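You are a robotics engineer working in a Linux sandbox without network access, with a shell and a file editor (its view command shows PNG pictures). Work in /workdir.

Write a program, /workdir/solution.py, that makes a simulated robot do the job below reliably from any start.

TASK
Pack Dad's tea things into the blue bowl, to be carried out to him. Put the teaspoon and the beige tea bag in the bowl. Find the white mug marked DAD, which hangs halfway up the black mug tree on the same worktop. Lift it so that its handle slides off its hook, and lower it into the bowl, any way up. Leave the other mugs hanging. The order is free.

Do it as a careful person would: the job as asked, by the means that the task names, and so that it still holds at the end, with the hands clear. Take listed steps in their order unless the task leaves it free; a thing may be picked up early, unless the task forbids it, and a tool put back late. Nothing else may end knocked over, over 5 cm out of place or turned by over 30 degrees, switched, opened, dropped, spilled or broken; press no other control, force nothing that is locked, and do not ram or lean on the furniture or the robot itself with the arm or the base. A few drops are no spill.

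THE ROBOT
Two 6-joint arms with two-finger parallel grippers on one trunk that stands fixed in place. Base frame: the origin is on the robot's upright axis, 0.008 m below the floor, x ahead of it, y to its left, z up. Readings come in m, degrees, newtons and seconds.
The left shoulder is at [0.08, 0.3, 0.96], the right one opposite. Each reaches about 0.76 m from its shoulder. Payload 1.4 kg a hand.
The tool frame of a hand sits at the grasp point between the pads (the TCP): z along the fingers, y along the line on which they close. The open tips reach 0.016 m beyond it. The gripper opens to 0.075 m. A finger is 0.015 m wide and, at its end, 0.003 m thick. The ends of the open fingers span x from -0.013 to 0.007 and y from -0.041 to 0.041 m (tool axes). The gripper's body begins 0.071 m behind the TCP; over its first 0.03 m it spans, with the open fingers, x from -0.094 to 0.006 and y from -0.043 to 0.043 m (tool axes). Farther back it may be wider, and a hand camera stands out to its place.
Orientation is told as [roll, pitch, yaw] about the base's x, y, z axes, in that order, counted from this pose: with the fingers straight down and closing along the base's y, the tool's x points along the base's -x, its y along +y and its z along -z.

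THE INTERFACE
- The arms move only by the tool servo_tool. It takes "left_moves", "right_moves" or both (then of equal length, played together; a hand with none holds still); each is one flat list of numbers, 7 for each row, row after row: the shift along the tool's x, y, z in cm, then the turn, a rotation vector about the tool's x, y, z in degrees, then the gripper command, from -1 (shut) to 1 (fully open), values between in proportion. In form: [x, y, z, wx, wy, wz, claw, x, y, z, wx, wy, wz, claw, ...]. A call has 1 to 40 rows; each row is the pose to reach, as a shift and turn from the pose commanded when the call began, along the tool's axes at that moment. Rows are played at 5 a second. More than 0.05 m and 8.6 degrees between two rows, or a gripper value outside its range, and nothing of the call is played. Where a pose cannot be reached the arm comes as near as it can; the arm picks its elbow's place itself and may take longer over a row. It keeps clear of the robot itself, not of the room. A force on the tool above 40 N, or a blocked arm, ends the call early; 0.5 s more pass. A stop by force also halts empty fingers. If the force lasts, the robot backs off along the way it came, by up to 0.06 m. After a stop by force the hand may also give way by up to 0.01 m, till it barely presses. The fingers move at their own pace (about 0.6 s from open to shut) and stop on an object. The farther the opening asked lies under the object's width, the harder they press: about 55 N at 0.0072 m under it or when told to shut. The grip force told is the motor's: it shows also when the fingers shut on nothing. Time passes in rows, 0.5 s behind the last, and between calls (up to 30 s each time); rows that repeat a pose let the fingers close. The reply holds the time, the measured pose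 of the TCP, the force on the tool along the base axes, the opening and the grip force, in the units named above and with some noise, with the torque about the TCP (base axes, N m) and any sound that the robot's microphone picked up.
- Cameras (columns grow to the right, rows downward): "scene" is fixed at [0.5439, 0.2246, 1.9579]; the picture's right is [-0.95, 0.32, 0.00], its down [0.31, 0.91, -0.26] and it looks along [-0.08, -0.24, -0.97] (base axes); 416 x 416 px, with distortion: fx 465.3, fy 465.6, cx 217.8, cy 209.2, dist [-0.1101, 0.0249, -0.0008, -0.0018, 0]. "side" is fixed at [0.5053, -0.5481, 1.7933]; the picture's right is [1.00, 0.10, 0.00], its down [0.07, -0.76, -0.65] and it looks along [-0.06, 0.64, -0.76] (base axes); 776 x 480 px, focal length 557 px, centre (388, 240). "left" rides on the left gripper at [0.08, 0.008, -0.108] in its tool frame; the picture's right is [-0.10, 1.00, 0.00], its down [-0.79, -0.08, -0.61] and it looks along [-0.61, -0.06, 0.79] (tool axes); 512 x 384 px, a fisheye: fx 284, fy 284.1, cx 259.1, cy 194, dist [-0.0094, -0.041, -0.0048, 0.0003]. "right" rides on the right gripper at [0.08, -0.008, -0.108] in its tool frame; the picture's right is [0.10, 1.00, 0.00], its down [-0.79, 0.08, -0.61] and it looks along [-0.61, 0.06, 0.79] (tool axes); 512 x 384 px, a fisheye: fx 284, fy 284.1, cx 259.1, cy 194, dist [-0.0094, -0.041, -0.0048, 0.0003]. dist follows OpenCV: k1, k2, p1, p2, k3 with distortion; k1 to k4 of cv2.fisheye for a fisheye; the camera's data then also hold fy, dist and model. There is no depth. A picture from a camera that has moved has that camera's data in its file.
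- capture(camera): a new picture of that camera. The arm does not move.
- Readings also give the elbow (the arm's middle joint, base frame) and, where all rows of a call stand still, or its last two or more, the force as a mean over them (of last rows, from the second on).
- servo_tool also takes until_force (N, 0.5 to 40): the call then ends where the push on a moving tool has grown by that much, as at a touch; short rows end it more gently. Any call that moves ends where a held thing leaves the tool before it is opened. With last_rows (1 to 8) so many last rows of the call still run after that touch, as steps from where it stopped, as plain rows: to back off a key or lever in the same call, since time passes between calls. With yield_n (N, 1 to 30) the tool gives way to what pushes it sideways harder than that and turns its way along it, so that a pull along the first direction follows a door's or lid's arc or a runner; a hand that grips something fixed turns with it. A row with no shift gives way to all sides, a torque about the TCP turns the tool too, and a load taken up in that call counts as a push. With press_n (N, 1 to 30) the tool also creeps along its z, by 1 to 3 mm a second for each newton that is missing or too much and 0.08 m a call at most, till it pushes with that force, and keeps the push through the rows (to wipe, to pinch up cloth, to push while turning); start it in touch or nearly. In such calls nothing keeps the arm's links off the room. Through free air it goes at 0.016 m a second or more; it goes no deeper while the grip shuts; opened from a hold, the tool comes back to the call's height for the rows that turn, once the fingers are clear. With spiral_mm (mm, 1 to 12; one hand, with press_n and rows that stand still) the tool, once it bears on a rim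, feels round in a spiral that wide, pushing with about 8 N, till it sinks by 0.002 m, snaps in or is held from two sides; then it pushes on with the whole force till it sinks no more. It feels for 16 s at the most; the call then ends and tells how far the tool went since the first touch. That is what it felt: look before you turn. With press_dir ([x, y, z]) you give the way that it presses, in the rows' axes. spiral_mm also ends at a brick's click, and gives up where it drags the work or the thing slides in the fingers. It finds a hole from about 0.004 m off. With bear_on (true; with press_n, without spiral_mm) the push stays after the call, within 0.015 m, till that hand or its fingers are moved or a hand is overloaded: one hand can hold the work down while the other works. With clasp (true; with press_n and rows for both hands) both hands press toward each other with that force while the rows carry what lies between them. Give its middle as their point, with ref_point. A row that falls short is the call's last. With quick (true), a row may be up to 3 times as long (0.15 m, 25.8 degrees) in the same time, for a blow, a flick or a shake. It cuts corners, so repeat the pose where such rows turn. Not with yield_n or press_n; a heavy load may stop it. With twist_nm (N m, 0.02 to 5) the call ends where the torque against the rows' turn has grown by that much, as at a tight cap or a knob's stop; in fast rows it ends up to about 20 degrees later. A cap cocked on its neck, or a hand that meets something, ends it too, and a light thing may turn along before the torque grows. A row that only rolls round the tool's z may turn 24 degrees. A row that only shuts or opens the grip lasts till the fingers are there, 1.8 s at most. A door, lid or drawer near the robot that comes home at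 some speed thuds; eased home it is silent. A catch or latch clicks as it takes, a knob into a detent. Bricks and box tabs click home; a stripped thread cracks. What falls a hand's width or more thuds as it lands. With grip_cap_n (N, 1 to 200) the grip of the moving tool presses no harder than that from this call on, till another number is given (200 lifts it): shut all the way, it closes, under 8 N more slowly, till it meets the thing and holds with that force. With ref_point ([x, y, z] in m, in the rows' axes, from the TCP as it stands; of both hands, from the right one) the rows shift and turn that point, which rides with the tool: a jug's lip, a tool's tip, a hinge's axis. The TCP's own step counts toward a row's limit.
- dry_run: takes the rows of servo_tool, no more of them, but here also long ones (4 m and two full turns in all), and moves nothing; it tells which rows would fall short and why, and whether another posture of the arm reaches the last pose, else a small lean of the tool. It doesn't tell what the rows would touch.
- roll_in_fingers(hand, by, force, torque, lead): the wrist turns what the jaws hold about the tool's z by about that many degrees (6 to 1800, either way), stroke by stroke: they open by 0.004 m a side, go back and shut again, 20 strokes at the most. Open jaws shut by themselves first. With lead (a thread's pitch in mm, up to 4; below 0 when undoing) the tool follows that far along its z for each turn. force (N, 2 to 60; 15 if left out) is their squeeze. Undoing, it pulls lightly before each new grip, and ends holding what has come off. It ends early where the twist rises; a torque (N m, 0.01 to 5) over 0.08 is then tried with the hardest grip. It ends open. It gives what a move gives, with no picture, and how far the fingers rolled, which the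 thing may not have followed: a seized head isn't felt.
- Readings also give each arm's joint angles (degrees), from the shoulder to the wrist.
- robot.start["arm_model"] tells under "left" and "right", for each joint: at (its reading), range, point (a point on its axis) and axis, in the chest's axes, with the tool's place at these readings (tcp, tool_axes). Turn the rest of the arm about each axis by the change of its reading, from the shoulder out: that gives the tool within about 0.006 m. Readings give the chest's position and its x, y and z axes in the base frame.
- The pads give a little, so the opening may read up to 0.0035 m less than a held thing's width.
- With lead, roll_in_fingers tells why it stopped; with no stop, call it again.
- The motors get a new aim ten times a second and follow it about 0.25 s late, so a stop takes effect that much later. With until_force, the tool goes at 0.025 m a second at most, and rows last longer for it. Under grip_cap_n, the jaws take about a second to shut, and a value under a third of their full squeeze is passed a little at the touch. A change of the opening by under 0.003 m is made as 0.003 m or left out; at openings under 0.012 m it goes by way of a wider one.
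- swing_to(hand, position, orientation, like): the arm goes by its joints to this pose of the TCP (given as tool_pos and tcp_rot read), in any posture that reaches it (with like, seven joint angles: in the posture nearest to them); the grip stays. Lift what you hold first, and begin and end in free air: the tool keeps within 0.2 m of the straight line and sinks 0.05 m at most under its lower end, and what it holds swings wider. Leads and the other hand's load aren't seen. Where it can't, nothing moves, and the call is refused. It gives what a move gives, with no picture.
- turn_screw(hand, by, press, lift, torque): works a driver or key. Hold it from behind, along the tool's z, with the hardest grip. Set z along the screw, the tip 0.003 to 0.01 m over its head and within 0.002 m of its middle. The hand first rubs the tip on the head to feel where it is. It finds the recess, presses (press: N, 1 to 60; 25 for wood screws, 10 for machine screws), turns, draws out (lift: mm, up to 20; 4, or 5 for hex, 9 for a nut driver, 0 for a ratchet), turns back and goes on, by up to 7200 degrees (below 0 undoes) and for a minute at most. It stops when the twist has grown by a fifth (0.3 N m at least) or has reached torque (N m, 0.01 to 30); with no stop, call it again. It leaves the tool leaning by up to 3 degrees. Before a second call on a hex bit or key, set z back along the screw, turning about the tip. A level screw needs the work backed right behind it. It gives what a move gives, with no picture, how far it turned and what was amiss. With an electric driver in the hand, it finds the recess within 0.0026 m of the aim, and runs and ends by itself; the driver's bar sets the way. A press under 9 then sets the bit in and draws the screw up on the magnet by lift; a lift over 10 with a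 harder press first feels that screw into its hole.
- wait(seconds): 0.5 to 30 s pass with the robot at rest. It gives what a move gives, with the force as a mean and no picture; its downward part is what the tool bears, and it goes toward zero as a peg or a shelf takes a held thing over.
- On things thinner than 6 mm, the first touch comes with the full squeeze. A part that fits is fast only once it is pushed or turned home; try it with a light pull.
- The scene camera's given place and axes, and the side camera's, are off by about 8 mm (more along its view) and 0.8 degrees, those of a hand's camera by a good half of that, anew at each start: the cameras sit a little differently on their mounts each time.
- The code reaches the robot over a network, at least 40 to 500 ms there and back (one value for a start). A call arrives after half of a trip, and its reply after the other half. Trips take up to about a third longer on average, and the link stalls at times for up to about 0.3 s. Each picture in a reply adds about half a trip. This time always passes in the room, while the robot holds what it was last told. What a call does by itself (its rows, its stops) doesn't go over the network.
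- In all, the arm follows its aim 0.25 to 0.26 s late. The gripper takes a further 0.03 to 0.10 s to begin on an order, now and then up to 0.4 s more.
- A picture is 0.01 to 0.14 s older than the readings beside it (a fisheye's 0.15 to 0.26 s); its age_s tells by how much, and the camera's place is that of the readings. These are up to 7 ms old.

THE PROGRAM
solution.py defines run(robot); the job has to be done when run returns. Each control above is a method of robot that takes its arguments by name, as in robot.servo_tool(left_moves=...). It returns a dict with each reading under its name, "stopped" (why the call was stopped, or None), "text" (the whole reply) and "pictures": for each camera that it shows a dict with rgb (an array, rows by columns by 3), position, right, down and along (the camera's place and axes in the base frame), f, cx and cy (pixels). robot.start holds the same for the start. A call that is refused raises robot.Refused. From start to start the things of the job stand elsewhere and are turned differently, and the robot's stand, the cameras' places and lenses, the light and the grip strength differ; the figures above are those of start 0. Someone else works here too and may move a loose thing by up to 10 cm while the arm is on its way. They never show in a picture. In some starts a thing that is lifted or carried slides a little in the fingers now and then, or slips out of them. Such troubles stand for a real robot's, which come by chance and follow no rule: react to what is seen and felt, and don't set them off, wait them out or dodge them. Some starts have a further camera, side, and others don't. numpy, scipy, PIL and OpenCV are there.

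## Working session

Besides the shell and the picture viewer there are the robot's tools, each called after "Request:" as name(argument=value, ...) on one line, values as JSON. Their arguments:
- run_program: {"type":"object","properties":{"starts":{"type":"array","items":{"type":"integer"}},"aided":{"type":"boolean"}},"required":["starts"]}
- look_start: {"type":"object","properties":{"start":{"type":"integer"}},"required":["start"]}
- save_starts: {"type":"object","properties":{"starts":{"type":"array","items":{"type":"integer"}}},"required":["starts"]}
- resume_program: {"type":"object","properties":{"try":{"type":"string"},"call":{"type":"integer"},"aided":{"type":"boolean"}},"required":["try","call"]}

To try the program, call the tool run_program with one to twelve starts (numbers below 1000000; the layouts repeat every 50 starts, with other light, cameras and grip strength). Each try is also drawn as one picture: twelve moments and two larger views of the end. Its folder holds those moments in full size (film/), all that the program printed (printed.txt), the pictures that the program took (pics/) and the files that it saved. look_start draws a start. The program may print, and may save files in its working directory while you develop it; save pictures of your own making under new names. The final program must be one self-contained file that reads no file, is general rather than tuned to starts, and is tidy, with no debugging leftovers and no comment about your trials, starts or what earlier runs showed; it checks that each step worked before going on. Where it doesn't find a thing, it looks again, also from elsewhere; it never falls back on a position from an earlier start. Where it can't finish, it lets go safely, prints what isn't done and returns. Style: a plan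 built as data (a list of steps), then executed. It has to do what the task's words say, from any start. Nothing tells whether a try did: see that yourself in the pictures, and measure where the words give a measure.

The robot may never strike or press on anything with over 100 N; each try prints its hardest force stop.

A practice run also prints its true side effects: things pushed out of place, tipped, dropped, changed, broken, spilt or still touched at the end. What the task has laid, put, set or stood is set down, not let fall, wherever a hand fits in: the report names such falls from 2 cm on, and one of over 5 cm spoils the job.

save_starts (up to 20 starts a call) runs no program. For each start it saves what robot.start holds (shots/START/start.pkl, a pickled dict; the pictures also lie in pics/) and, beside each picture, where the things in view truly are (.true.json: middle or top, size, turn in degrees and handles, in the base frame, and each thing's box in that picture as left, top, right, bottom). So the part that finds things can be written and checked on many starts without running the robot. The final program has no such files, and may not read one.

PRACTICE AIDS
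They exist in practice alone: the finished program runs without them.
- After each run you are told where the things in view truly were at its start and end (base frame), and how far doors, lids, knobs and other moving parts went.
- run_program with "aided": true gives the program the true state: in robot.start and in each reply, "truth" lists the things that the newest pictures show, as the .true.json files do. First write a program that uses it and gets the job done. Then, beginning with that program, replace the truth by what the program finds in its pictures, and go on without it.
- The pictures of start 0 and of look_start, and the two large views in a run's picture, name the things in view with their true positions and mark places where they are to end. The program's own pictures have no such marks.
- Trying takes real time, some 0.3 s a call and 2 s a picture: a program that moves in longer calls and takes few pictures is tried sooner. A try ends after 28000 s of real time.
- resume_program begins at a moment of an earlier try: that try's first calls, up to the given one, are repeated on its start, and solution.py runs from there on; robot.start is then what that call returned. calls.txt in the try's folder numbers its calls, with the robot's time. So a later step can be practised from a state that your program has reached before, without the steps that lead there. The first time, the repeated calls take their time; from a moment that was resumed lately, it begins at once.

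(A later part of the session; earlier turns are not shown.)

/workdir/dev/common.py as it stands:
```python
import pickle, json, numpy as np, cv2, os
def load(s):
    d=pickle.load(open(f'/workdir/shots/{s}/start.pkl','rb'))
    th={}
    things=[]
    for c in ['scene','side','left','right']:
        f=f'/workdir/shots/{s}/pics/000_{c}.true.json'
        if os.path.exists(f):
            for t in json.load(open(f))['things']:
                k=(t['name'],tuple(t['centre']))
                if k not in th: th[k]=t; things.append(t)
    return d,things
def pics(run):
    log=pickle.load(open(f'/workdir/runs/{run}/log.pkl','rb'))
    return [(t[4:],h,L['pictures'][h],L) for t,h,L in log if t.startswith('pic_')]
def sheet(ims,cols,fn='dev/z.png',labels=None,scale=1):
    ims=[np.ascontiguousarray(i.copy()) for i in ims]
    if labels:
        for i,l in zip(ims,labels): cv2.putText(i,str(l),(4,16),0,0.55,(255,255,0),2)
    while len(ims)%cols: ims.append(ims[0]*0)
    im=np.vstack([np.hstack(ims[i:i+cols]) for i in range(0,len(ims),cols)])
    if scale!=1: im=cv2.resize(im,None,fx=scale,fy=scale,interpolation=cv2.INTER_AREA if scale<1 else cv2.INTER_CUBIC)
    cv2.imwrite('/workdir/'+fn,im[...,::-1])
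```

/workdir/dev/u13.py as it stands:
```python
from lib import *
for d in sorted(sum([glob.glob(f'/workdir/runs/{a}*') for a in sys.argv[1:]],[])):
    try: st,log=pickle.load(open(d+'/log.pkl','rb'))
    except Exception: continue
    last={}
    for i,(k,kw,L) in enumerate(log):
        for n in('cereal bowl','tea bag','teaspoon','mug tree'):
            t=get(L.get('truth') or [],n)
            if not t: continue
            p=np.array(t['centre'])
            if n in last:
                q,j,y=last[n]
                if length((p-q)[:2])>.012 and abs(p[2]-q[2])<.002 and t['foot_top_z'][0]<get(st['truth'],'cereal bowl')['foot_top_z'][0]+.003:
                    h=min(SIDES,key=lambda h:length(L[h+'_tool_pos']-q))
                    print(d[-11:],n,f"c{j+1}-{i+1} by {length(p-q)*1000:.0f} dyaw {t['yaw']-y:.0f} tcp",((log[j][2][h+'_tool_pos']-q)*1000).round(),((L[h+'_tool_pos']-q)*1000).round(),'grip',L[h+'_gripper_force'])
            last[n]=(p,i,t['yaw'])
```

```bash
cd /workdir && cat src/a_geometry.py src/b_shapes.py src/c_kinematics.py src/d_vision.py
```

```text
"""Pack the tea bag, the teaspoon and the mug marked DAD into the blue bowl.

Things are found by fitting their outlines to the pictures. One Kalman filter holds their poses
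together with the height of the worktop and the errors of the arms' joints and of the cameras.
Grips, placings and paths are chosen by reach and by clearance in that model of the room.

Poses are 4 x 4 matrices in the base frame, lengths are in metres and angles in degrees.
"""
from collections import namedtuple
from itertools import product

import cv2
import numpy as np
from scipy.spatial.transform import Rotation

X, Y, Z = np.eye(3)
inv = np.linalg.inv


class Setback(Exception):
    """A step did not work out; it may be tried again."""


# ---------------------------------------------------------------------------------- geometry

def length(v):
    return np.sqrt(np.einsum("...i,...i", v, v))


def unit(v):
    return v / (length(v)[..., None] + 1e-12)


def shift(p):
    p = np.asarray(p, float)
    pose = np.tile(np.eye(4), p.shape[:-1] + (1, 1))
    pose[..., :3, 3] = p
    return pose


def along(axis, distance):
    return shift(np.multiply.outer(distance, axis))


def twist(m):
    """The pose for a shift m[:3] and a rotation vector m[3:]."""
    pose = shift(m[..., :3])
    turn = Rotation.from_rotvec(m[..., 3:].reshape(-1, 3), degrees=True)
    pose[..., :3, :3] = turn.as_matrix().reshape(m.shape[:-1] + (3, 3))
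    return pose


def untwist(pose):
    turn = Rotation.from_matrix(pose[..., :3, :3].reshape(-1, 3, 3)).as_rotvec(degrees=True)
    return np.concatenate([pose[..., :3, 3], turn.reshape(pose.shape[:-2] + (3,))], -1)


def about(axis, angle):
    return twist(np.multiply.outer(angle, np.r_[0, 0, 0, axis]))


def place(pose, points):
    """Points (n, 3) carried by a pose, or by each of many poses."""
    return points @ np.swapaxes(pose[..., :3, :3], -1, -2) + pose[..., None, :3, 3]


def origin(pose):
    return pose[..., :3, 3]


def between(start, end, count):
    """Poses on the straight way from one pose to another."""
    return start @ twist(np.linspace(0, 1, count)[:, None] * untwist(inv(start) @ end))


def apart(a, b):
    """The distance and the angle between poses."""
    m = untwist(inv(a) @ b)
    return length(m[..., :3]), length(m[..., 3:])


def combinations(*values):
    return [v.ravel() for v in np.meshgrid(*values, indexing="ij")]


def spread(metres, degrees):
    """The covariance of a pose, from the deviations along and about its axes."""
    return np.diag(np.r_[np.broadcast_to(metres, 3), np.broadcast_to(degrees, 3)] ** 2.0)


def lathe(profile, count=40):
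    a = np.linspace(0, 2 * np.pi, count, endpoint=False)
    return np.vstack([np.c_[r * np.cos(a), r * np.sin(a), np.full(count, z)] for r, z in profile])


def block(xs, ys, zs):
    return np.transpose(combinations(xs, ys, zs)).astype(float)


def to_box(points, low, high):
    d = np.maximum(low - points, points - high)
    return length(np.maximum(d, 0)) + np.minimum(d.max(-1), 0)


def to_path(points, path):
    nearest = np.inf
    for a, b in zip(path[:-1], path[1:]):
        t = np.clip((points - a) @ (b - a) / ((b - a) @ (b - a)), 0, 1)
        nearest = np.minimum(nearest, length(points - a - t[..., None] * (b - a)))
    return nearest


def radial(points):
    return np.stack([length(points[..., :2]), points[..., 2]], -1)


def to_cylinder(points, radius, low, high):
    return to_box(radial(points), (-radius, low), (radius, high))


def heading(pose):
    return np.degrees(np.arctan2(pose[..., 1, 0], pose[..., 0, 0]))


def levelled(pose):
    return shift(origin(pose)) @ about(Z, heading(pose))


# ------------------------------------------------------------------------------------ shapes
# An outline is an array (n, 3, 3): for each sample its point, its tangent and the mix of red,
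# green and blue that is greater on the inner side of the edge than on the outer. A smaller mix
# asks for a stronger edge.

LIGHTER, DARKER = np.full(3, 1 / 3), np.full(3, -1 / 3)
REDDER, BLUER, BEIGER, GREYER = np.array([(1.0, 0, 0), (-0.5, 0, 1.0), (0.7, 0.7, -0.7), (-0.8, 0.3, 1.0)])

# The bowl stands on its origin.
BOWL_OUTSIDE = lathe([(0.042, 0.003), (0.057, 0.015), (0.066, 0.03), (0.071, 0.045), (0.0755, 0.06)])
BOWL_RIM = lathe([(0.072, 0.06)])
BOWL_WALL = np.array([(0, 0.006), (0.034, 0.006), (0.046, 0.0105), (0.055, 0.0165),
                      (0.064, 0.0305), (0.069, 0.0455), (0.0735, 0.0585)])
BOWL_RADIUS, BOWL_HEIGHT = 0.072, 0.061

# The tea bag and the spoon lie on their origins; the spoon's head is at +x.
BAG_HALF = 0.027
BAG = np.vstack([block((-a, a), (-b, b), (0.001, 0.0065))
                 for a, b in ((BAG_HALF, BAG_HALF - 0.002), (BAG_HALF - 0.002, BAG_HALF))])
SPOON_HEAD = lathe([(1, 0)], 24) * (0.0209, 0.013, 0) + (0.0442, 0, 0.0065)
SPOON_HANDLE = np.vstack([block([-0.065], (-0.0057, 0.0057), [0.001]), block([0.03], (-0.0033, 0.0033), [0.001])])
SPOON_SPINE = np.array([(-0.062, 0, 0), (0.044, 0, 0), (0.063, 0, 0.004)])

# A mug's origin is the middle of its mouth; its bottom is at +z and its handle at +x.
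MUG_RADIUS, MUG_HEIGHT, HANDLE_RADIUS = 0.0405, 0.092, 0.005
MUG_BODY = lathe([(MUG_RADIUS, 0), (0.038, 0.088), (0.0368, 0.0908), (0.034, MUG_HEIGHT)])
MUG_HANDLE = np.array([(0.039, 0, 0.017), (0.058, 0, 0.016), (0.0675, 0, 0.021), (0.0715, 0, 0.028),
                       (0.0715, 0, 0.053), (0.0685, 0, 0.0615), (0.06, 0, 0.0685), (0.039, 0, 0.073)])
MUG_MIDDLE = np.array([0, 0, MUG_HEIGHT / 2])

# The mug tree: where a mug hangs on each of its hooks.
HOOKS = [about(Z, bearing) @ shift((0.06, 0, height)) for bearing, height in
         ((165, 0.145), (30, 0.145), (110, 0.03), (230, 0.03), (290, 0.23))]
HALFWAY_HOOKS = (0, 1)

# The furniture, from the worktop's front left corner: x leads inward, y to the left.
WORKTOP = (0, -1.5, -0.038), (0.65, 0, 0)
FURNITURE = [((0.02, -1.5, -0.9), (0.65, 0, -0.038)),          # cabinet
             ((0.175, -0.82, 0), (0.65, -0.295, 0.285)),       # microwave
             ((0.13, -0.76, 0.03), (0.18, -0.61, 0.26)),       # its handle and dial
             ((0.27, -1.5, 0.47), (0.65, 0.05, 0.62))]         # lower part of the wall cupboard

# A finger's edge as the hand camera sees it, in tool axes with y counted from the pad.
FINGER_EDGE = np.array([(0.0067, 0.0202, -0.045), (0.0067, 0.0162, -0.035), (0.0067, 0.0095, -0.02),
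                        (0.0067, 0.0045, 0), (0.0067, 0.002, 0.016), (0.002, 0, 0.016),
                        (-0.0068, 0, 0.012), (-0.0174, 0, 0), (-0.033, 0, -0.024)])
FULL_OPENING = 0.075


def trace(path, eye, colour):
    """An outline along a path, sampled evenly as seen from the eye."""
    steps = length(np.diff(path, axis=0)) / length((path[1:] + path[:-1]) / 2 - eye)
    run = np.r_[0, np.cumsum(steps)]
    at = np.arange(0.5, np.clip(run[-1] / 0.012, 16, 110) // 1)
    at *= run[-1] / len(at)
    i = np.searchsorted(run, at) - 1
    edge = path[i + 1] - path[i]
    points = path[i] + edge * ((at - run[i]) / steps[i])[:, None]
    return np.stack([points, unit(edge), np.broadcast_to(colour, points.shape)], 1)


def rim_of(corners, eye):
    """The closed path that bounds a convex body as seen from the eye."""
    rays = corners - eye
    ahead = unit(unit(rays).mean(0))
    right = unit(np.cross(ahead, (0.3, 0.5, 0.81)))
    flat = np.c_[rays @ right, rays @ np.cross(ahead, right)] / np.maximum(rays @ ahead, 1e-3)[:, None]
    order = cv2.convexHull(1000 * flat.astype(np.float32), returnPoints=False)[:, 0]
    return corners[np.r_[order, order[0]]]


def silhouette(corners, eye, colour=LIGHTER):
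    return trace(rim_of(corners, eye), eye, colour)


def moved(pose, outline):
    return np.stack([place(pose, outline[:, 0]), outline[:, 1] @ pose[:3, :3].T, outline[:, 2]], 1)


def unhidden(outline, eye, distance):
    """The part of an outline that the thing itself does not hide."""
    probes = outline[:, :1] + unit(eye - outline[:, :1]) * np.r_[0.004:0.22:0.008][:, None]
    return outline[distance(probes).min(1) > -0.0015]


def bowl_outline(eye):
    """The blue outside and, from high enough, the edge of the white inside."""
    outside = silhouette(BOWL_OUTSIDE, eye, BLUER)
    if unit(eye - BOWL_HEIGHT * Z)[2] < 0.15:
        return outside
    return np.vstack([silhouette(BOWL_RIM, eye, REDDER), outside[::2]])


def bag_outline(eye):
    return silhouette(BAG, eye, BEIGER)


def spoon_outline(eye):
    head, handle = silhouette(SPOON_HEAD, eye, GREYER), silhouette(SPOON_HANDLE, eye, GREYER)
    return np.vstack([head[head[:, 0, 0] > 0.026], handle[handle[:, 0, 0] < 0.02]])


def mug_outline(eye):
    parts = [silhouette(MUG_BODY, eye)]
    for sign in (1, -1):
        side = trace(MUG_HANDLE[::sign], eye, LIGHTER)
        side[:, 0] += HANDLE_RADIUS * unit(np.cross(side[:, 1], side[:, 0] - eye))
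        parts.append(side)
    return unhidden(np.vstack(parts), eye, mug_distance)


def tree_outline(eye, hooks):
    mugs = np.vstack([moved(hook, mug_outline(place(inv(hook), eye)[0])) for hook in hooks])
    return unhidden(mugs, eye, lambda points: tree_distance(points, hooks))


def room_outline(eye):
    """The worktop's front and left edges; from beyond an edge its lower side bounds the wood."""
    front = np.linspace((0, -0.7, 0), (0, -0.01, 0), 24) + Z * WORKTOP[0][2] * (eye[0] < 0)
    left = np.linspace((0.01, 0, 0), (0.35, 0, 0), 12) + Z * WORKTOP[0][2] * (eye[1] > 0)
    return np.vstack([trace(front, eye, DARKER / 3), trace(left, eye, DARKER / 3)])


def fingers_outline(eye):
    edge = FINGER_EDGE + Y * FULL_OPENING / 2
    return np.vstack([trace(edge[::-1], eye, DARKER), trace(edge * (1, -1, 1), eye, DARKER)])


def bowl_distance(points):
    return to_path(radial(points), BOWL_WALL) - 0.003


def bag_distance(points):
    return to_box(points, BAG.min(0), BAG.max(0))


def spoon_distance(points):
    return to_path(points, SPOON_SPINE) - 0.003


def mug_distance(points):
    body = to_cylinder(points, MUG_RADIUS, 0, MUG_HEIGHT) + 0.0025 * np.clip(points[..., 2] / MUG_HEIGHT, 0, 1)
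    near = body < 0.08
    body[near] = np.minimum(body[near], to_path(points[near], MUG_HANDLE) - HANDLE_RADIUS)
    return body


def tree_distance(points, hooks):
    nearest = to_cylinder(points, 0.14, 0, 0.42)
    near = nearest < 0.06
    close = points[near]
    parts = [to_cylinder(close, 0.075, 0, 0.008), to_cylinder(close, 0.006, 0, 0.42),
             to_cylinder(close, 0.025, 0.37, 0.42)]
    nearest[near] = np.min(parts + [mug_distance(place(inv(hook), close)) for hook in hooks], 0)
    return nearest


def room_distance(points):
    return np.min([to_box(points, *box) for box in FURNITURE], 0)


def worktop_distance(points):
    return to_box(points, *WORKTOP)


# -------------------------------------------------------------------------------- kinematics

SIDES = {"left": 1, "right": -1}
SHOULDER = np.array([0.06, 0.3, 0.96])
SHOULDER_OFFSET, UPPER_ARM, FOREARM, WRIST = 0.02, 0.264, 0.2523, 0.0739
WRIST_TO_TCP = np.array([0.044, 0, 0.1663])
JOINT_LOW = np.array([-140, -80, 12, -70, -82, -112])
JOINT_HIGH = np.array([140, 110, 155, 98, 82, 112])
FINGERS_DOWN = about(Y, 180)


def links(side, q):
    """The frames of shoulder, elbow, wrist pitch, wrist yaw and tool at the joint angles q."""
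    q = np.moveaxis(q, -1, 0)
    shoulder = shift(SHOULDER * (1, SIDES[side], 1)) @ about(Z, q[0]) @ along(X, SHOULDER_OFFSET) @ about(Y, q[1])
    elbow = shoulder @ along(Z, UPPER_ARM) @ about(Y, q[2])
    pitch = elbow @ along(Z, FOREARM) @ about(Y, q[3])
    yaw = pitch @ along(Z, WRIST) @ about(X, q[4])
    return shoulder, elbow, pitch, yaw, yaw @ about(Z, q[5]) @ shift(WRIST_TO_TCP)


def joints_for(side, tool):
    """The joint angles for a tool pose; beyond reach the elbow comes out straight."""
    wrist = origin(tool @ shift(-WRIST_TO_TCP)) - SHOULDER * (1, SIDES[side], 1)
    bearing = np.arctan2(wrist[..., 1], wrist[..., 0])
    r = about(Z, -np.degrees(bearing)) @ tool
    pitch = (np.arctan2(r[..., 0, 2], r[..., 2, 2]) + 1) % (2 * np.pi) - 1
    out = length(wrist[..., :2]) - SHOULDER_OFFSET - WRIST * np.sin(pitch)
    up = wrist[..., 2] - WRIST * np.cos(pitch)
    bend = np.arccos(np.clip((out**2 + up**2 - UPPER_ARM**2 - FOREARM**2) / (2 * UPPER_ARM * FOREARM), -1, 1))
    lift = np.arctan2(out, up) - np.arctan2(FOREARM * np.sin(bend), UPPER_ARM + FOREARM * np.cos(bend))
    yaw, roll = -np.arcsin(np.clip(r[..., 1, 2], -1, 1)), np.arctan2(r[..., 1, 0], r[..., 1, 1])
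    return np.degrees(np.stack([bearing, lift, bend, pitch - lift - bend, yaw, roll], -1))


def joint_room(q):
    """How many degrees the joint nearest to a limit has left."""
    return np.minimum(q - JOINT_LOW, JOINT_HIGH - q).min(-1)


def read_tool(reply, side):
    pose = shift(reply[f"{side}_tool_pos"])
    pose[:3, :3] = Rotation.from_euler("xyz", reply[f"{side}_tcp_rot"], degrees=True).as_matrix()
    return pose @ FINGERS_DOWN


def balls(points, radius):
    return np.c_[points, np.broadcast_to(radius, len(points))]


def finger_balls(opening):
    one = np.vstack([FINGER_EDGE, [(-0.0068, 0.002, 0.012), (-0.012, 0.006, 0), (-0.02, 0.012, -0.024),
                                   (0.0067, 0.023, -0.05), (0.0067, 0.023, -0.07), (-0.05, 0, -0.04),
                                   (-0.03, 0.02, -0.05)]]) + Y * opening / 2
    return balls(np.vstack([one, one * (1, -1, 1)]), 0)


HAND_BALLS = np.vstack([
    balls(block(np.linspace(-0.084, -0.004, 4), np.linspace(-0.035, 0.035, 4), (-0.073, -0.092)), 0.012),
    balls(block([-0.044], [0], (-0.12, -0.15, -0.18)), 0.034),
    balls(np.linspace((0, 0, -0.118), (0.06, 0, -0.118), 4), 0.012),
    balls([(0.083, 0, -0.113)], 0.022)])


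def arm_balls(side, q, carried):
    """Balls (x, y, z, radius) that cover the arm, followed by those that ride on the tool."""
    shoulder, elbow, pitch, yaw, tool = links(side, q)
    parts = [(shoulder, balls(np.outer((0.09, 0.18, UPPER_ARM), Z), 0.055)),
             (elbow, balls(np.outer(np.linspace(0.05, FOREARM, 5), Z), 0.05)),
             (yaw, balls([(0, 0, -0.03), (0, 0, 0), (-0.045, 0, 0)], 0.038)),
             (tool, carried)]
    centres = np.concatenate([place(pose, part[:, :3]) for pose, part in parts], -2)
    return centres, np.concatenate([part[:, 3] for _, part in parts])


# ------------------------------------------------------------------------------------ vision

Match = namedtuple("Match", "pose information support share")


def sample(image, pixels):
    flat = pixels.reshape(len(pixels), -1, 2).astype(np.float32)
    values = cv2.remap(image, flat, None, cv2.INTER_LINEAR, borderMode=cv2.BORDER_REPLICATE)
    return values.reshape(pixels.shape[:-1] + image.shape[2:])


def edge_field(image, colour, blur):
    """For each pixel the way towards more of a colour mix, about 1 long on a clear edge."""
    smooth = cv2.GaussianBlur(np.sqrt(image) @ colour.astype(np.float32), (0, 0), blur)
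    slope = np.dstack([cv2.Sobel(smooth, -1, 1, 0), cv2.Sobel(smooth, -1, 0, 1)]) * blur / 8
    return slope / np.sqrt(length(slope)[..., None] ** 2 + 0.05**2)


def sketch(outline):
    """A few samples of an outline, all of one colour mix."""
    outline = outline[(outline[:, 2] == outline[0, 2]).all(1)]
    return outline[::1 + len(outline) // 90]


class View:
    """A picture with its lens. Points are given in the camera's axes."""

    def __init__(self, camera, picture):
        self.camera = camera
        image = cv2.GaussianBlur(picture["rgb"].astype(np.float32), (0, 0), 0.7)
        self.image = image / np.maximum(np.percentile(image, 92, axis=(0, 1)), 20).astype(np.float32)
        self.told = shift(picture["position"])
        axes = np.transpose([picture["right"], picture["down"], picture["along"]])
        self.told[:3, :3] = Rotation.from_matrix(axes).as_matrix()
        self.focal = np.array([picture["f"], picture.get("fy", picture["f"])])
        self.centre = np.array([picture["cx"], picture["cy"]])
        self.distortion = picture.get("dist", np.zeros(5))
        self.fisheye = picture.get("model") == "fisheye"
        self.free = np.zeros(image.shape[:2], np.uint8)
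        self.free[3:-3, 3:-3] = 1
        if self.fisheye:
            rows, columns = np.indices(self.free.shape)
            self.free[np.hypot(columns - self.centre[0], rows - self.centre[1]) > 268] = 0

    def pixels(self, points):
        x, y, z = np.moveaxis(points, -1, 0)
        k = self.distortion
        if self.fisheye:
            r = np.hypot(x, y) + 1e-12
            angle = np.minimum(np.arctan2(r, z), 1.3)
            gain = angle * np.polyval([*k[::-1], 1], angle**2) / r
            return np.stack([x * gain, y * gain], -1) * self.focal + self.centre
        x, y = np.clip([x, y] / np.maximum(z, 1e-3), -1.2, 1.2)
        r2 = x * x + y * y
        gain = np.polyval([k[4], k[1], k[0], 1], r2)
        u = x * gain + 2 * k[2] * x * y + k[3] * (r2 + 2 * x * x)
        v = y * gain + 2 * k[3] * x * y + k[2] * (r2 + 2 * y * y)
        return np.stack([u, v], -1) * self.focal + self.centre

    def shows(self, points):
        column, row = np.moveaxis(np.round(self.pixels(points)).astype(int), -1, 0)
        height, width = self.free.shape
        return self.free[np.clip(row, 0, height - 1), np.clip(column, 0, width - 1)] > 0

    def cover_hand(self, tool, opening):
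        """Leave out the parts of the picture that the hand itself fills."""
        finger = np.array([(0.007, 0, 0.016), (-0.007, 0, 0.014), (0.007, 0.003, 0.016), (0.007, 0.024, -0.048),
                           (0.007, 0.024, -0.07), (0.007, 0, -0.07), (-0.06, 0, -0.06)]) + Y * opening / 2
        for part in (finger, finger * (1, -1, 1), block((-0.094, 0.008), (-0.047, 0.047), (-0.06, -0.1))):
            edge = silhouette(place(tool, part), np.zeros(3))[:, 0]
            polygon = [np.round(self.pixels(edge)).astype(np.int32)]
            cv2.fillPoly(self.free, polygon, 0)
            cv2.polylines(self.free, polygon, True, 0, 7)

    def normals(self, pose, outline):
        """The outline's pixels and their outward directions."""
        pixels = self.pixels(place(pose, outline[:, 0]))
        tangent = unit(self.pixels(place(pose, outline[:, 0] + 1e-4 * outline[:, 1])) - pixels)
        return pixels, tangent[..., ::-1] * (1, -1)

    def edges(self, pixels, normals, colours, reach):
        """How far along each normal the best edge lies, and whether there is one."""
        offsets = np.arange(-reach - 1.5, reach + 1.6, 0.5)
        line = pixels[:, None] + offsets[:, None] * normals[:, None]
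        beside = normals[:, None, ::-1] * (1, -1)
        profile = sum(sample(self.image, line + k * beside) for k in (-1, 0, 1)) / 3
        profile = np.einsum("nki,ni->nk", profile, colours)
        drop = profile[:, :-2] - profile[:, 2:]
        before, here, after = drop[:, :-2], drop[:, 1:-1], drop[:, 2:]
        offsets = offsets[2:-2]
        peak = (here >= before) & (here > after) & (here > 0.018)
        merit = peak * np.sqrt(np.abs(here)) * np.exp(-(offsets / reach) ** 2)
        best = np.arange(len(pixels)), merit.argmax(1)
        bend = np.minimum(before - 2 * here + after, -1e-6)
        return offsets[best[1]] + (peak * 0.25 * (before - after) / bend)[best], peak[best]

    def refine(self, outline_at, start, prior, guess=np.zeros(6), reaches=(8, 5, 3, 2)):
        """Pull a pose onto the picture's edges; outline_at(pose) gives the outline and what shows of it."""
        m, stiffness = guess.copy(), inv(prior)
        nudges = np.r_[[1e-4] * 3, [0.05] * 3]
        for reach in reaches:
            pose = start @ twist(m)
            if reach in (reaches[0], reaches[-1]):
                outline, shown = outline_at(pose)
                outline = outline[shown]
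                if len(outline) < 10:
                    return Match(pose, np.zeros((6, 6)), 0.0, shown.mean())
            pixels, normals = self.normals(pose, outline)
            gaps, found = self.edges(pixels, normals, outline[:, 2], reach)
            nudged = self.pixels(place(start @ twist(m + np.diag(nudges)), outline[:, 0]))
            slopes = np.einsum("kni,ni->nk", nudged - pixels, normals) / nudges
            step, scale = np.zeros(6), max(0.5, reach / 4)
            for _ in range(5):
                weights = found / (1 + ((gaps - slopes @ step) / scale) ** 2) / (1.5 * scale) ** 2
                pull = slopes.T * weights
                step = np.linalg.solve(pull @ slopes + stiffness, pull @ gaps - stiffness @ m)
            m += step
        blur = pull.sum(1)      # blur widens or narrows the whole outline, which tells nothing of its pose
        information = pull @ slopes - np.outer(blur, blur) / (weights.sum() + 0.3**-2)
        support = np.mean(found & (np.abs(gaps - slopes @ step) < 1.2))
        return Match(start @ twist(m), information, support, shown.mean())

    def match(self, outline_at, start, prior):
        """Try many poses within the prior, and refine the likeliest."""
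        outline, shown = outline_at(start)
        if shown.sum() < 10:
            return Match(start, np.zeros((6, 6)), 0.0, shown.mean())
        outline = sketch(outline[shown])
        draws = np.random.default_rng(0).normal(size=(1500, 6))
        guesses = draws @ np.linalg.cholesky(prior).T
        _, normals = self.normals(start, outline)
        pixels = self.pixels(place(start @ twist(guesses), outline[:, 0]))
        merit = -np.einsum("kni,ni->k", sample(edge_field(self.image, outline[0, 2], 2.0), pixels), normals)
        best = Match(start, np.zeros((6, 6)), 0.0, shown.mean())
        for guess in [*guesses[np.argsort(-merit)[:3]], np.zeros(6)]:
            match = self.refine(outline_at, start, prior, guess)
            if match.support * match.share > best.support * best.share:
                best = match
            if best.support > 0.85:
                break
        return best
```

```bash
cd /workdir && rm dev/u13.py && cat dev/lib.py && cat dev/u8.py dev/fin.py dev/ends.py dev/par; cat runs/016_start17/detail.txt | cut -c1-170 | sed -n 1,90p
```

```text
import sys,glob,time,pickle,os
sys.path.insert(0,'/workdir/dev')
from common import *
exec(''.join(open(f).read() for f in sorted(glob.glob('/workdir/src/[a-y]_*.py'))))
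np.set_printoptions(precision=4,suppress=True,linewidth=200)
def overlay(w,view,names=None,z=2):
    im=(np.clip(view.image,0,1.1)**.7/1.07*255).astype('uint8'); im=cv2.resize(im,None,fx=z,fy=z,interpolation=cv2.INTER_CUBIC)
    for n in names or list(w.anchor):
        pose=inv(w.eye(view))@w.pose(n); o,s=w.outliner(view,n)(pose)
        for q in view.pixels(place(pose,o[s,0])): cv2.circle(im,tuple(int(round(z*c+(z-1)/2)) for c in q),1,(255,0,0),-1)
    return im
def get(T,n): return next((t for t in T if t['name']==n),None)
def yaw(P): return np.degrees(np.arctan2(P[1,0],P[0,0]))
def truth_world(s):
    st,T=load(s); w=World(st); v=w.view('scene',st['pictures']['scene']); anyw=lambda P:np.ones(P.shape[:-2],bool)
    w.search(v,'bowl',[np.eye(4)],np.array([.55,0]),.4,anyw); b=origin(w.pose('bowl'))
    def al(P):
        c=np.einsum('...ji,...j->...i',P[...,:3,:3],b-origin(P)); return (c[...,0]>.03)&(c[...,0]<.25)&(c[...,1]<-.03)&(c[...,1]>-.45)
    w.search(v,'room',about(Z,np.arange(-60,61,3.)),b+[-.05,.15,0],.3,al)
    tb=get(T,'cereal bowl'); z=tb['foot_top_z'][0]; R=shift(np.r_[(tb['centre']-b)[:2],z-b[2]])@w.pose('room'); w.x[:]=0; w.x[w.slot['worktop'][2]]=z-NOMINAL_WORKTOP; tiny=spread(1e-3,.1)
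    w.put('room',R,tiny)
    for n,k in(('bowl','cereal bowl'),('tea bag',)*2,('teaspoon',)*2):
        t=get(T,k); w.put(n,shift([*t['centre'][:2],z])@about(Z,t['yaw']*(n!='bowl')),tiny)
    m=[t for t in T if t['name']=='mug' and abs(t['centre'][2]-z-.191)<.01 and abs(t['yaw'])>100][0]
    M=shift(m['centre'])@about(Z,m['yaw'])@shift((-.0185,0,-.046)); w.put('mug',M,tiny); w.put('tree',M@inv(HOOKS[0]),tiny); w.hooks.pop(0)
    return w
def desc(side,T):
    z=T[:3,2]; return f"{side[0].upper()} tilt {np.degrees(np.arccos(-z[2])):3.0f} lean {np.degrees(np.arcsin(T[2,1])):3.0f} q {joints_for(side,T).round().astype(int).tolist()}"
def revive(run,call):
    st,log=pickle.load(open(f'/workdir/runs/{run}/log.pkl','rb')); s=pickle.load(open(f'/workdir/runs/{run}/states.pkl','rb'))[call]
    w=World(st); w.x[:]=0; w.cov*=0.01; w.mount=s['mount']; w.width=dict(s['width']); w.x[w.slot['worktop'][2]]=s['poses']['bowl'][2,3]-NOMINAL_WORKTOP
    for h in SIDES: w.reading[h]=s['poses'][h]
    for n in ('room','bowl','tree','mug','tea bag','teaspoon'):
        if n in s['bearer']: w.put(n,s['poses'][n],spread(.001,.5),s['bearer'][n])
    if 'mug' in s['bearer']: w.hooks.pop(0)
    k,kw,L=log[call-1]; c=kw['camera']; v=View(c,L['pictures'][c])
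    if c in SIDES: v.cover_hand(inv(w.mount[c]),w.width[c])
    else: v.told=s['eye']
    return w,v,L
# whole planned packing per layout
from lib import *
for s in sys.argv[1:]:
    w=truth_world(int(s)); t=time.time(); out=s; w.put('tea bag',w.pose('bowl')@along(Z,.007),spread(.001,1),'bowl')
    for name in ('teaspoon','mug'):
        try: side,g=choose_grip(w,name,[])
        except Setback as e: out+=str(e); break
        P,c=choose_placing(w,side,name,g.hold,g.width); Q=inv(w.pose('bowl'))@P@g.hold
        out+=f" | {side[0]} w{g.width*1000:.0f} t{np.degrees(np.arccos(-g.at[2,2])):.0f} l{np.degrees(np.arcsin(g.at[2,1])):.0f} s{apart(w.pose(name),g.at@g.hold)[1]:.0f} bl{blindness(w,side,g.at,origin(g.at),[name]):.0f} Y{yaw(Q):.0f} P{np.degrees(np.arcsin(-Q[2,0])):.0f} R{np.degrees(np.arcsin(Q[2,1])):.0f}"
        if name=='mug': out+=f" rz{(radial(place(Q,np.array([[.0185,0,.046]])))[0]*1000).round().astype(int)}"
        else: out+=f" xy{(-origin(inv(levelled(Q)))[:2]*1000).round().astype(int)} hz{place(Q,SPOON_SPINE)[1,2]*1000:.0f}"
        w.put(name,P@g.hold,spread(.001,1),'bowl')
    print(out,f"{time.time()-t:.0f}s",flush=True)
import sys,pickle,glob,numpy as np,cv2
np.set_printoptions(precision=0,suppress=True,linewidth=200)
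for d in sorted(sum([glob.glob(f'/workdir/runs/{a}*') for a in sys.argv[1:]],[])):
    st,log=pickle.load(open(d+'/log.pkl','rb')); print(d[-11:]); last=None
    for i,(k,kw,L) in enumerate(log):
        T=L.get('truth')
        if k!='capture' or not T: continue
        b=[t for t in T if t['name']=='cereal bowl']
        if not b: continue
        c=np.r_[b[0]['centre'][:2],b[0]['foot_top_z'][0]]; s=''
        for t in T:
            e=(np.array(t['centre'])-c)*1000
            if t['name'] in('teaspoon','tea bag','mug') and np.hypot(*e[:2])<75 and e[2]<120 and kw['camera']=='scene':
                s+=f" {t['name'][-4:]} {e} yaw{t.get('yaw',0):.0f} z{(np.array(t['foot_top_z'])-c[2])*1000}"
        if s and s!=last: print('  c',i+1,s); last=s
# ends.py RUNPREFIX.. : crops of the last film frame + last hand pic around the bowl
import sys,glob,pickle,cv2,numpy as np
ims=[]
for d in sorted(sum([glob.glob(f'/workdir/runs/{a}*') for a in sys.argv[1:]],[])):
    f=cv2.imread(d+'/film.png'); big=f[600:,:640]
    g=(big[...,1].astype(int)-big[...,0]>100)&(big[...,1].astype(int)-big[...,2]>100)
    ys,xs=np.nonzero(g); last=cv2.imread(sorted(glob.glob(d+'/film/*.png'))[-1]); H,W=last.shape[:2]
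    k=400/H; x0=(640-W*k)/2
    cx,cy=((xs.min()+6-x0)/k,np.median(ys[xs<xs.min()+3])/k) if len(xs) else (W/2,H/2)
    r=50; c=cv2.getRectSubPix(last,(2*r,2*r),(float(cx),float(cy))); c=cv2.resize(c,(300,300),interpolation=cv2.INTER_CUBIC)
    c=(255*(c/255.)**.7).astype('uint8'); cv2.putText(c,d.split('/')[-1],(3,14),0,.5,(0,255,255),1); ims.append(c)
while len(ims)%4: ims.append(ims[0]*0)
cv2.imwrite('/workdir/dev/z.jpg',np.vstack([np.hstack(ims[i:i+4]) for i in range(0,len(ims),4)]))
#!/bin/bash
export OMP_NUM_THREADS=1 OPENBLAS_NUM_THREADS=1
(python3 "$@" $(seq 0 2 49) > /tmp/a.txt &  python3 "$@" $(seq 1 2 49) > /tmp/b.txt; wait); sort -n /tmp/a.txt /tmp/b.txt
> find_worktop None
> survey None
     c2 l n19 at [0.263 0.245 0.204] miss [ 2  0 -1] 0.4 b [0. 0. 0.] F [-1  0 -2] w 0.0749 g 0
  pic0 c3 left bowl+0.93/1.0 tree+0.86/0.7 room+0.99/1.0 bag+1.00/1.0 spoon+0.89/0.9 |  bowl[-5,-5,2]  bag[-4,-4,3] poon[-8,-6,3] dad [0. 0.]
     c4 r n20 at [ 0.264 -0.246  0.2  ] miss [ 1  1 -2] 0.8 b [0. 0. 0.] F [ 0  0 -2] w 0.0749 g 0
  pic1 c5 right bowl+0.86/1.0 tree+0.60/0.6 room+0.93/0.9 bag+0.93/1.0 spoon+1.00/1.0 |  bowl[-2,-4,2]  bag[-3,-3,3] poon[-4,-3,3] dad [0. 0.]
     c6 l n13 at [0.486 0.156 0.151] miss [1 1 1] 0.5 b [0. 0. 0.] F [-3  2 -2] w 0.0749 g 0
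  pic2 c7 left bowl+0.98/0.7 tree+0.59/0.7 room+0.98/0.3 spoon+0.61/0.9 |  bowl[-6,-1,0]  bag[-8,0,1] poon[-9,-1,1] dad [0. 0.]
     c8 l n13 at [0.266 0.245 0.201] miss [ 0  0 -1] 0.3 b [0. 0. 0.] F [ 1 -1  2] w 0.0749 g 0
     c9 r n20 at [0.43  0.095 0.152] miss [1 1 0] 0.4 b [0. 0. 0.] F [-3 -5 -2] w 0.0749 g 0
  pic3 c10 right bowl+0.95/1.0 tree+0.45/0.8 room+0.80/0.3 bag+1.00/1.0 spoon+0.83/0.8 |  bowl[-3,4,0]  bag[-6,4,0] poon[-3,4,0] dad [0.55 0.  ]
     c11 r n20 at [ 0.264 -0.245  0.2  ] miss [1 0 0] 0.2 b [0. 0. 0.] F [-1  1  1] w 0.0749 g 0
  pic4 c12 scene bowl+0.96/1.0 tree+0.86/0.6 room+0.97/0.9 bag+1.00/1.0 spoon+1.00/1.0 |  bowl[-3,4,0]  bag[-6,4,0] poon[-3,5,0] dad [0.55 0.  ]
> locate tea bag
  pic5 c13 scene bowl+0.96/1.0 tree+0.86/0.6 room+0.97/0.9 bag+1.00/1.0 spoon+1.00/1.0 |  bowl[-3,4,0]  bag[-6,4,0] poon[-3,5,0] dad [0.55 0.  ]
> reach tea bag
     c14 l n13 at [0.408 0.273 0.108] miss [-1  0  0] 0.2 b [0. 0. 0.] F [-3 -1 -2] w 0.0749 g 0
  pic6 c15 left bowl+0.95/0.6 room+1.00/0.8 bag+1.00/1.0 |  bowl[-3,5,1]  bag[-7,5,1] poon[-3,6,1] dad [0.55 0.  ]
     c16 l n4 at [0.448 0.283 0.068] miss [-3  1 -1] 0.6 b [0. 0. 0.] F [-5  0 -1] w 0.0749 g 0
  pic7 c17 left bowl.0.17/0.4 room+1.00/0.8 bag+1.00/1.0 |  bowl[-20,54,1]  bag[-7,5,2] poon[-4,6,2] dad [0.55 0.  ]
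     c18 l n9 at [0.449 0.281 0.028] miss [1 0 1] 0.4 b [0. 0. 0.] F [-2  0  2] w 0.0749 g 0
  pic8 c19 left bowl.0.61/0.3 room+0.99/0.7 bag+1.00/1.0 |  bowl[-20,54,1]  bag[-7,5,2] poon[-4,6,2] dad [0.55 0.  ]
     c20 l n2 at [0.451 0.282 0.027] miss [-1 -1 -2] 0.1 b [-0.1 -0.  -0.1] F [0 0 2] w 0.0749 g 0
     c21 l n2 at [0.451 0.282 0.023] miss [-1  0  0] 0.1 b [-0.1 -0.  -0.1] F [-1  0  1] w 0.0749 g 0
     c22 l n2 at [0.45  0.282 0.02 ] miss [0 0 0] 0.1 b [-0.1 -0.  -0.1] F [0 1 2] w 0.0749 g 0
     c23 l n2 at [0.451 0.282 0.017] miss [ 0 -1  0] 0.2 b [-0.1 -0.  -0.1] F [1 0 0] w 0.0749 g 0
     c24 l n2 at [0.451 0.281 0.016] miss [-1  0 -2] 0.1 b [-0.1 -0.  -0.1] F [1 1 4] w 0.0749 g 0
     c25 l n2 at [0.451 0.282 0.016] miss [-1  0 -5] 0.1 b [-0.1 -0.  -0.1] F [3 1 7] w 0.0749 g 0
> take tea bag
     c26 l n1 at [0.451 0.281 0.016] miss [0 0 0] 0.0 b [-0.1 -0.  -0.1] F [2 0 5] w 0.0461 g 5
   STOP stopped in row 8 (left hand): the held thing left the tool; the commanded pose is now the measured one
Trying to put the tea bag in the bowl: stopped in row 8 (left hand): the held thing left the tool; the commanded pose is now the measured one
     c28 l n1 at [0.444 0.284 0.069] miss [0 0 0] 0.0 b [-0.1 -0.  -0.1] F [1 0 1] w 0.0 g 9
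     c29 l n1 at [0.444 0.284 0.069] miss [0 0 0] 0.0 b [-0.1 -0.  -0.1] F [0 0 1] w 0.0749 g 0
> locate tea bag
     c30 l n15 at [0.265 0.246 0.199] miss [ 1 -1 -1] 0.3 b [-0.1 -0.  -0.1] F [0 0 3] w 0.0749 g 0
  pic9 c31 scene bowlX0.12/1.0 tree+0.86/0.6 room+0.96/0.9 spoon+0.81/1.0 |  bowl[-5,5,2]  bag[-7,5,2] poon[-4,6,2] dad [0.55 0.  ]
> reach tea bag
     c32 l n25 at [0.4   0.26  0.109] miss [-1  0  0] 0.3 b [-0.1 -0.  -0.1] F [-4  0 -3] w 0.0749 g 0
  pic10 c33 left bowl+0.95/0.5 tree+0.76/0.5 room+1.00/0.4 bag+1.00/1.0 |  bowl[-5,6,1]  bag[-7,6,1] poon[-4,7,2] dad [0.55 0.  ]
     c34 l n7 at [0.439 0.269 0.066] miss [ 0  0 -1] 0.2 b [-0.1 -0.  -0.1] F [-4  0 -3] w 0.0749 g 0
  pic11 c35 left bowl.0.90/0.2 tree+0.58/0.4 room+0.95/0.4 bag+1.00/1.0 |  bowl[-5,6,2]  bag[-8,6,2] poon[-4,7,2] dad [0.55 0.  ]
     c36 l n9 at [0.444 0.279 0.031] miss [ 0  0 -1] 0.3 b [-0.1 -0.  -0.1] F [-1 -1  2] w 0.0749 g 0
  pic12 c37 left tree+0.44/0.3 room+0.96/0.4 bag+1.00/1.0 |  bowl[-5,6,2]  bag[-8,6,2] poon[-4,7,2] dad [0.55 0.  ]
     c38 l n2 at [0.443 0.279 0.026] miss [0 0 1] 0.1 b [ 0.  -0.1  0. ] F [1 0 2] w 0.0749 g 0
     c39 l n2 at [0.442 0.279 0.023] miss [1 0 1] 0.1 b [ 0.  -0.1  0. ] F [0 0 2] w 0.0749 g 0
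     c40 l n2 at [0.443 0.279 0.021] miss [0 0 0] 0.1 b [ 0.  -0.1  0. ] F [0 1 2] w 0.0749 g 0
     c41 l n2 at [0.443 0.279 0.018] miss [1 0 1] 0.1 b [ 0.  -0.1  0. ] F [0 0 2] w 0.0749 g 0
     c42 l n2 at [0.443 0.279 0.017] miss [ 0  0 -1] 0.1 b [ 0.  -0.1  0. ] F [ 0 -1  4] w 0.0749 g 0
     c43 l n2 at [0.443 0.279 0.016] miss [ 0  0 -4] 0.3 b [ 0.  -0.1  0. ] F [ 2 -1  6] w 0.0749 g 0
     c44 l n2 at [0.443 0.279 0.016] miss [ 0  0 -7] 0.5 b [ 0.  -0.1  0. ] F [ 2 -2  6] w 0.0749 g 0
> take tea bag
     c45 l n1 at [0.445 0.279 0.016] miss [0 0 0] 0.0 b [ 0.  -0.1  0. ] F [-4  0  4] w 0.0572 g 4
     c46 l n8 at [0.439 0.27  0.066] miss [ 0 -1 -1] 0.2 b [ 0.  -0.1  0. ] F [ 2 -1  0] w 0.0324 g 0
Trying to put the tea bag in the bowl: the tea bag is not in the fingers
     c47 l n1 at [0.439 0.27  0.066] miss [0 0 0] 0.0 b [ 0.1 -0.   0. ] F [-2  1  0] w 0.0 g 3
     c48 l n1 at [0.439 0.27  0.066] miss [0 0 0] 0.0 b [ 0.1 -0.   0. ] F [1 1 2] w 0.0749 g 0
> locate tea bag
     c49 l n30 at [0.264 0.244 0.2  ] miss [ 1  1 -2] 0.3 b [ 0.1 -0.   0. ] F [1 0 1] w 0.0749 g 0
  pic13 c50 scene bowl+0.88/1.0 tree+0.86/0.6 room+0.96/0.9 spoon+1.00/0.8 |  bowl[-5,6,2]  bag[-8,5,2] poon[-4,7,2] dad [0.55 0.  ]
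> reach tea bag
     c51 l n10 at [0.387 0.273 0.108] miss [1 1 1] 0.5 b [ 0.1 -0.   0. ] F [ 1 -2  0] w 0.0749 g 0
  pic14 c52 left bowl+0.89/0.6 tree.0.86/0.2 room+1.00/0.9 bag+1.00/1.0 |  bowl[-5,6,2]  bag[-8,5,2] poon[-4,7,2] dad [0.55 0.  ]
     c53 l n4 at [0.426 0.283 0.064] miss [1 0 1] 0.5 b [ 0.1 -0.   0. ] F [-3 -1 -1] w 0.0749 g 0
  pic15 c54 left bowl+0.81/0.4 room+1.00/0.8 bag+1.00/1.0 |  bowl[-5,6,2]  bag[-8,5,2] poon[-5,7,2] dad [0.55 0.  ]
     c55 l n8 at [0.435 0.28  0.029] miss [ 1 -1  0] 0.3 b [ 0.1 -0.   0. ] F [0 1 2] w 0.0749 g 0
  pic16 c56 left bowl+0.72/0.3 room+1.00/0.7 bag+1.00/1.0 |  bowl[-5,6,2]  bag[-8,5,2] poon[-5,7,2] dad [0.55 0.  ]
     c57 l n2 at [0.437 0.28  0.026] miss [0 0 0] 0.2 b [ 0.   0.  -0.1] F [0 2 2] w 0.0749 g 0
     c58 l n2 at [0.436 0.28  0.023] miss [0 0 0] 0.2 b [ 0.   0.  -0.1] F [0 0 2] w 0.0749 g 0
     c59 l n2 at [0.437 0.279 0.02 ] miss [0 0 0] 0.2 b [ 0.   0.  -0.1] F [0 0 0] w 0.0749 g 0
     c60 l n2 at [0.436 0.279 0.018] miss [0 0 0] 0.2 b [ 0.   0.  -0.1] F [-1  1  2] w 0.0749 g 0
     c61 l n2 at [0.437 0.279 0.016] miss [ 0  0 -2] 0.1 b [ 0.   0.  -0.1] F [-1  2  5] w 0.0749 g 0
     c62 l n2 at [0.437 0.279 0.016] miss [ 0  0 -5] 0.1 b [ 0.   0.  -0.1] F [2 0 8] w 0.0749 g 0
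> take tea bag
     c63 l n1 at [0.436 0.278 0.016] miss [0 0 0] 0.0 b [ 0.   0.  -0.1] F [-2  0  5] w 0.0461 g 4
     c64 l n8 at [0.426 0.283 0.067] miss [ 1  0 -1] 0.2 b [ 0.   0.  -0.1] F [-1  0 -3] w 0.0461 g 5
> set_down tea bag
  pic17 c65 scene bowl+0.82/1.0 tree+0.86/0.6 room+0.97/0.8 spoon+1.00/0.8 |  bowl[-6,6,2]  bag[-7,6,1] poon[-5,7,2] dad [0.55 0.  ]
     c66 l n19 at [0.531 0.107 0.097] miss [ 0  0 -1] 0.2 b [ 0.1  0.  -0.2] F [-3  1 -1] w 0.0461 g 4
  pic18 c67 left bowl+0.79/0.9 room+0.86/0.3 |  bowl[-6,6,2]  bag[-7,7,2] poon[-5,7,3] dad [0.55 0.  ]
     c68 l n2 at [0.531 0.105 0.092] miss [0 1 3] 0.3 b [ 0.1  0.  -0.2] F [1 0 0] w 0.0461 g 5
     c69 l n2 at [0.532 0.106 0.095] miss [-1  1  0] 0.2 b [ 0.  -0.1 -0. ] F [ 4 -1  1] w 0.0461 g 4
     c70 l n9 at [0.53  0.107 0.052] miss [ 1 -1  3] 0.5 b [-0.1  0.1 -0.1] F [ 5 -1  1] w 0.0461 g 5
     c71 l n2 at [0.532 0.106 0.054] miss [-1  0  1] 0.2 b [-0.2  0.1 -0.2] F [ 7 -2  2] w 0.0461 g 5
  pic19 c72 left bowl+0.65/0.8 room+0.86/0.3 |  bowl[-6,6,2]  bag[-5,6,8] poon[-5,7,2] dad [0.55 0.  ]
     c73 l n8 at [0.531 0.106 0.031] miss [0 1 1] 0.3 b [-0.2 -0.1  0.1] F [ 6 -3  0] w 0.0461 g 4
     c74 l n1 at [0.53  0.106 0.031] miss [0 0 0] 0.0 b [-0.4  0.2 -0.1] F [ 1 -1 -1] w 0.0641 g 0
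     c75 l n10 at [0.521 0.123 0.099] miss [-1  1 -1] 0.6 b [-0.4  0.2 -0.1] F [0 0 0] w 0.0641 g 0
> confirm tea bag
     c76 l n20 at [0.263 0.245 0.199] miss [ 2  0 -1] 0.5 b [-0.4  0.3 -0. ] F [0 1 2] w 0.0641 g 0
```

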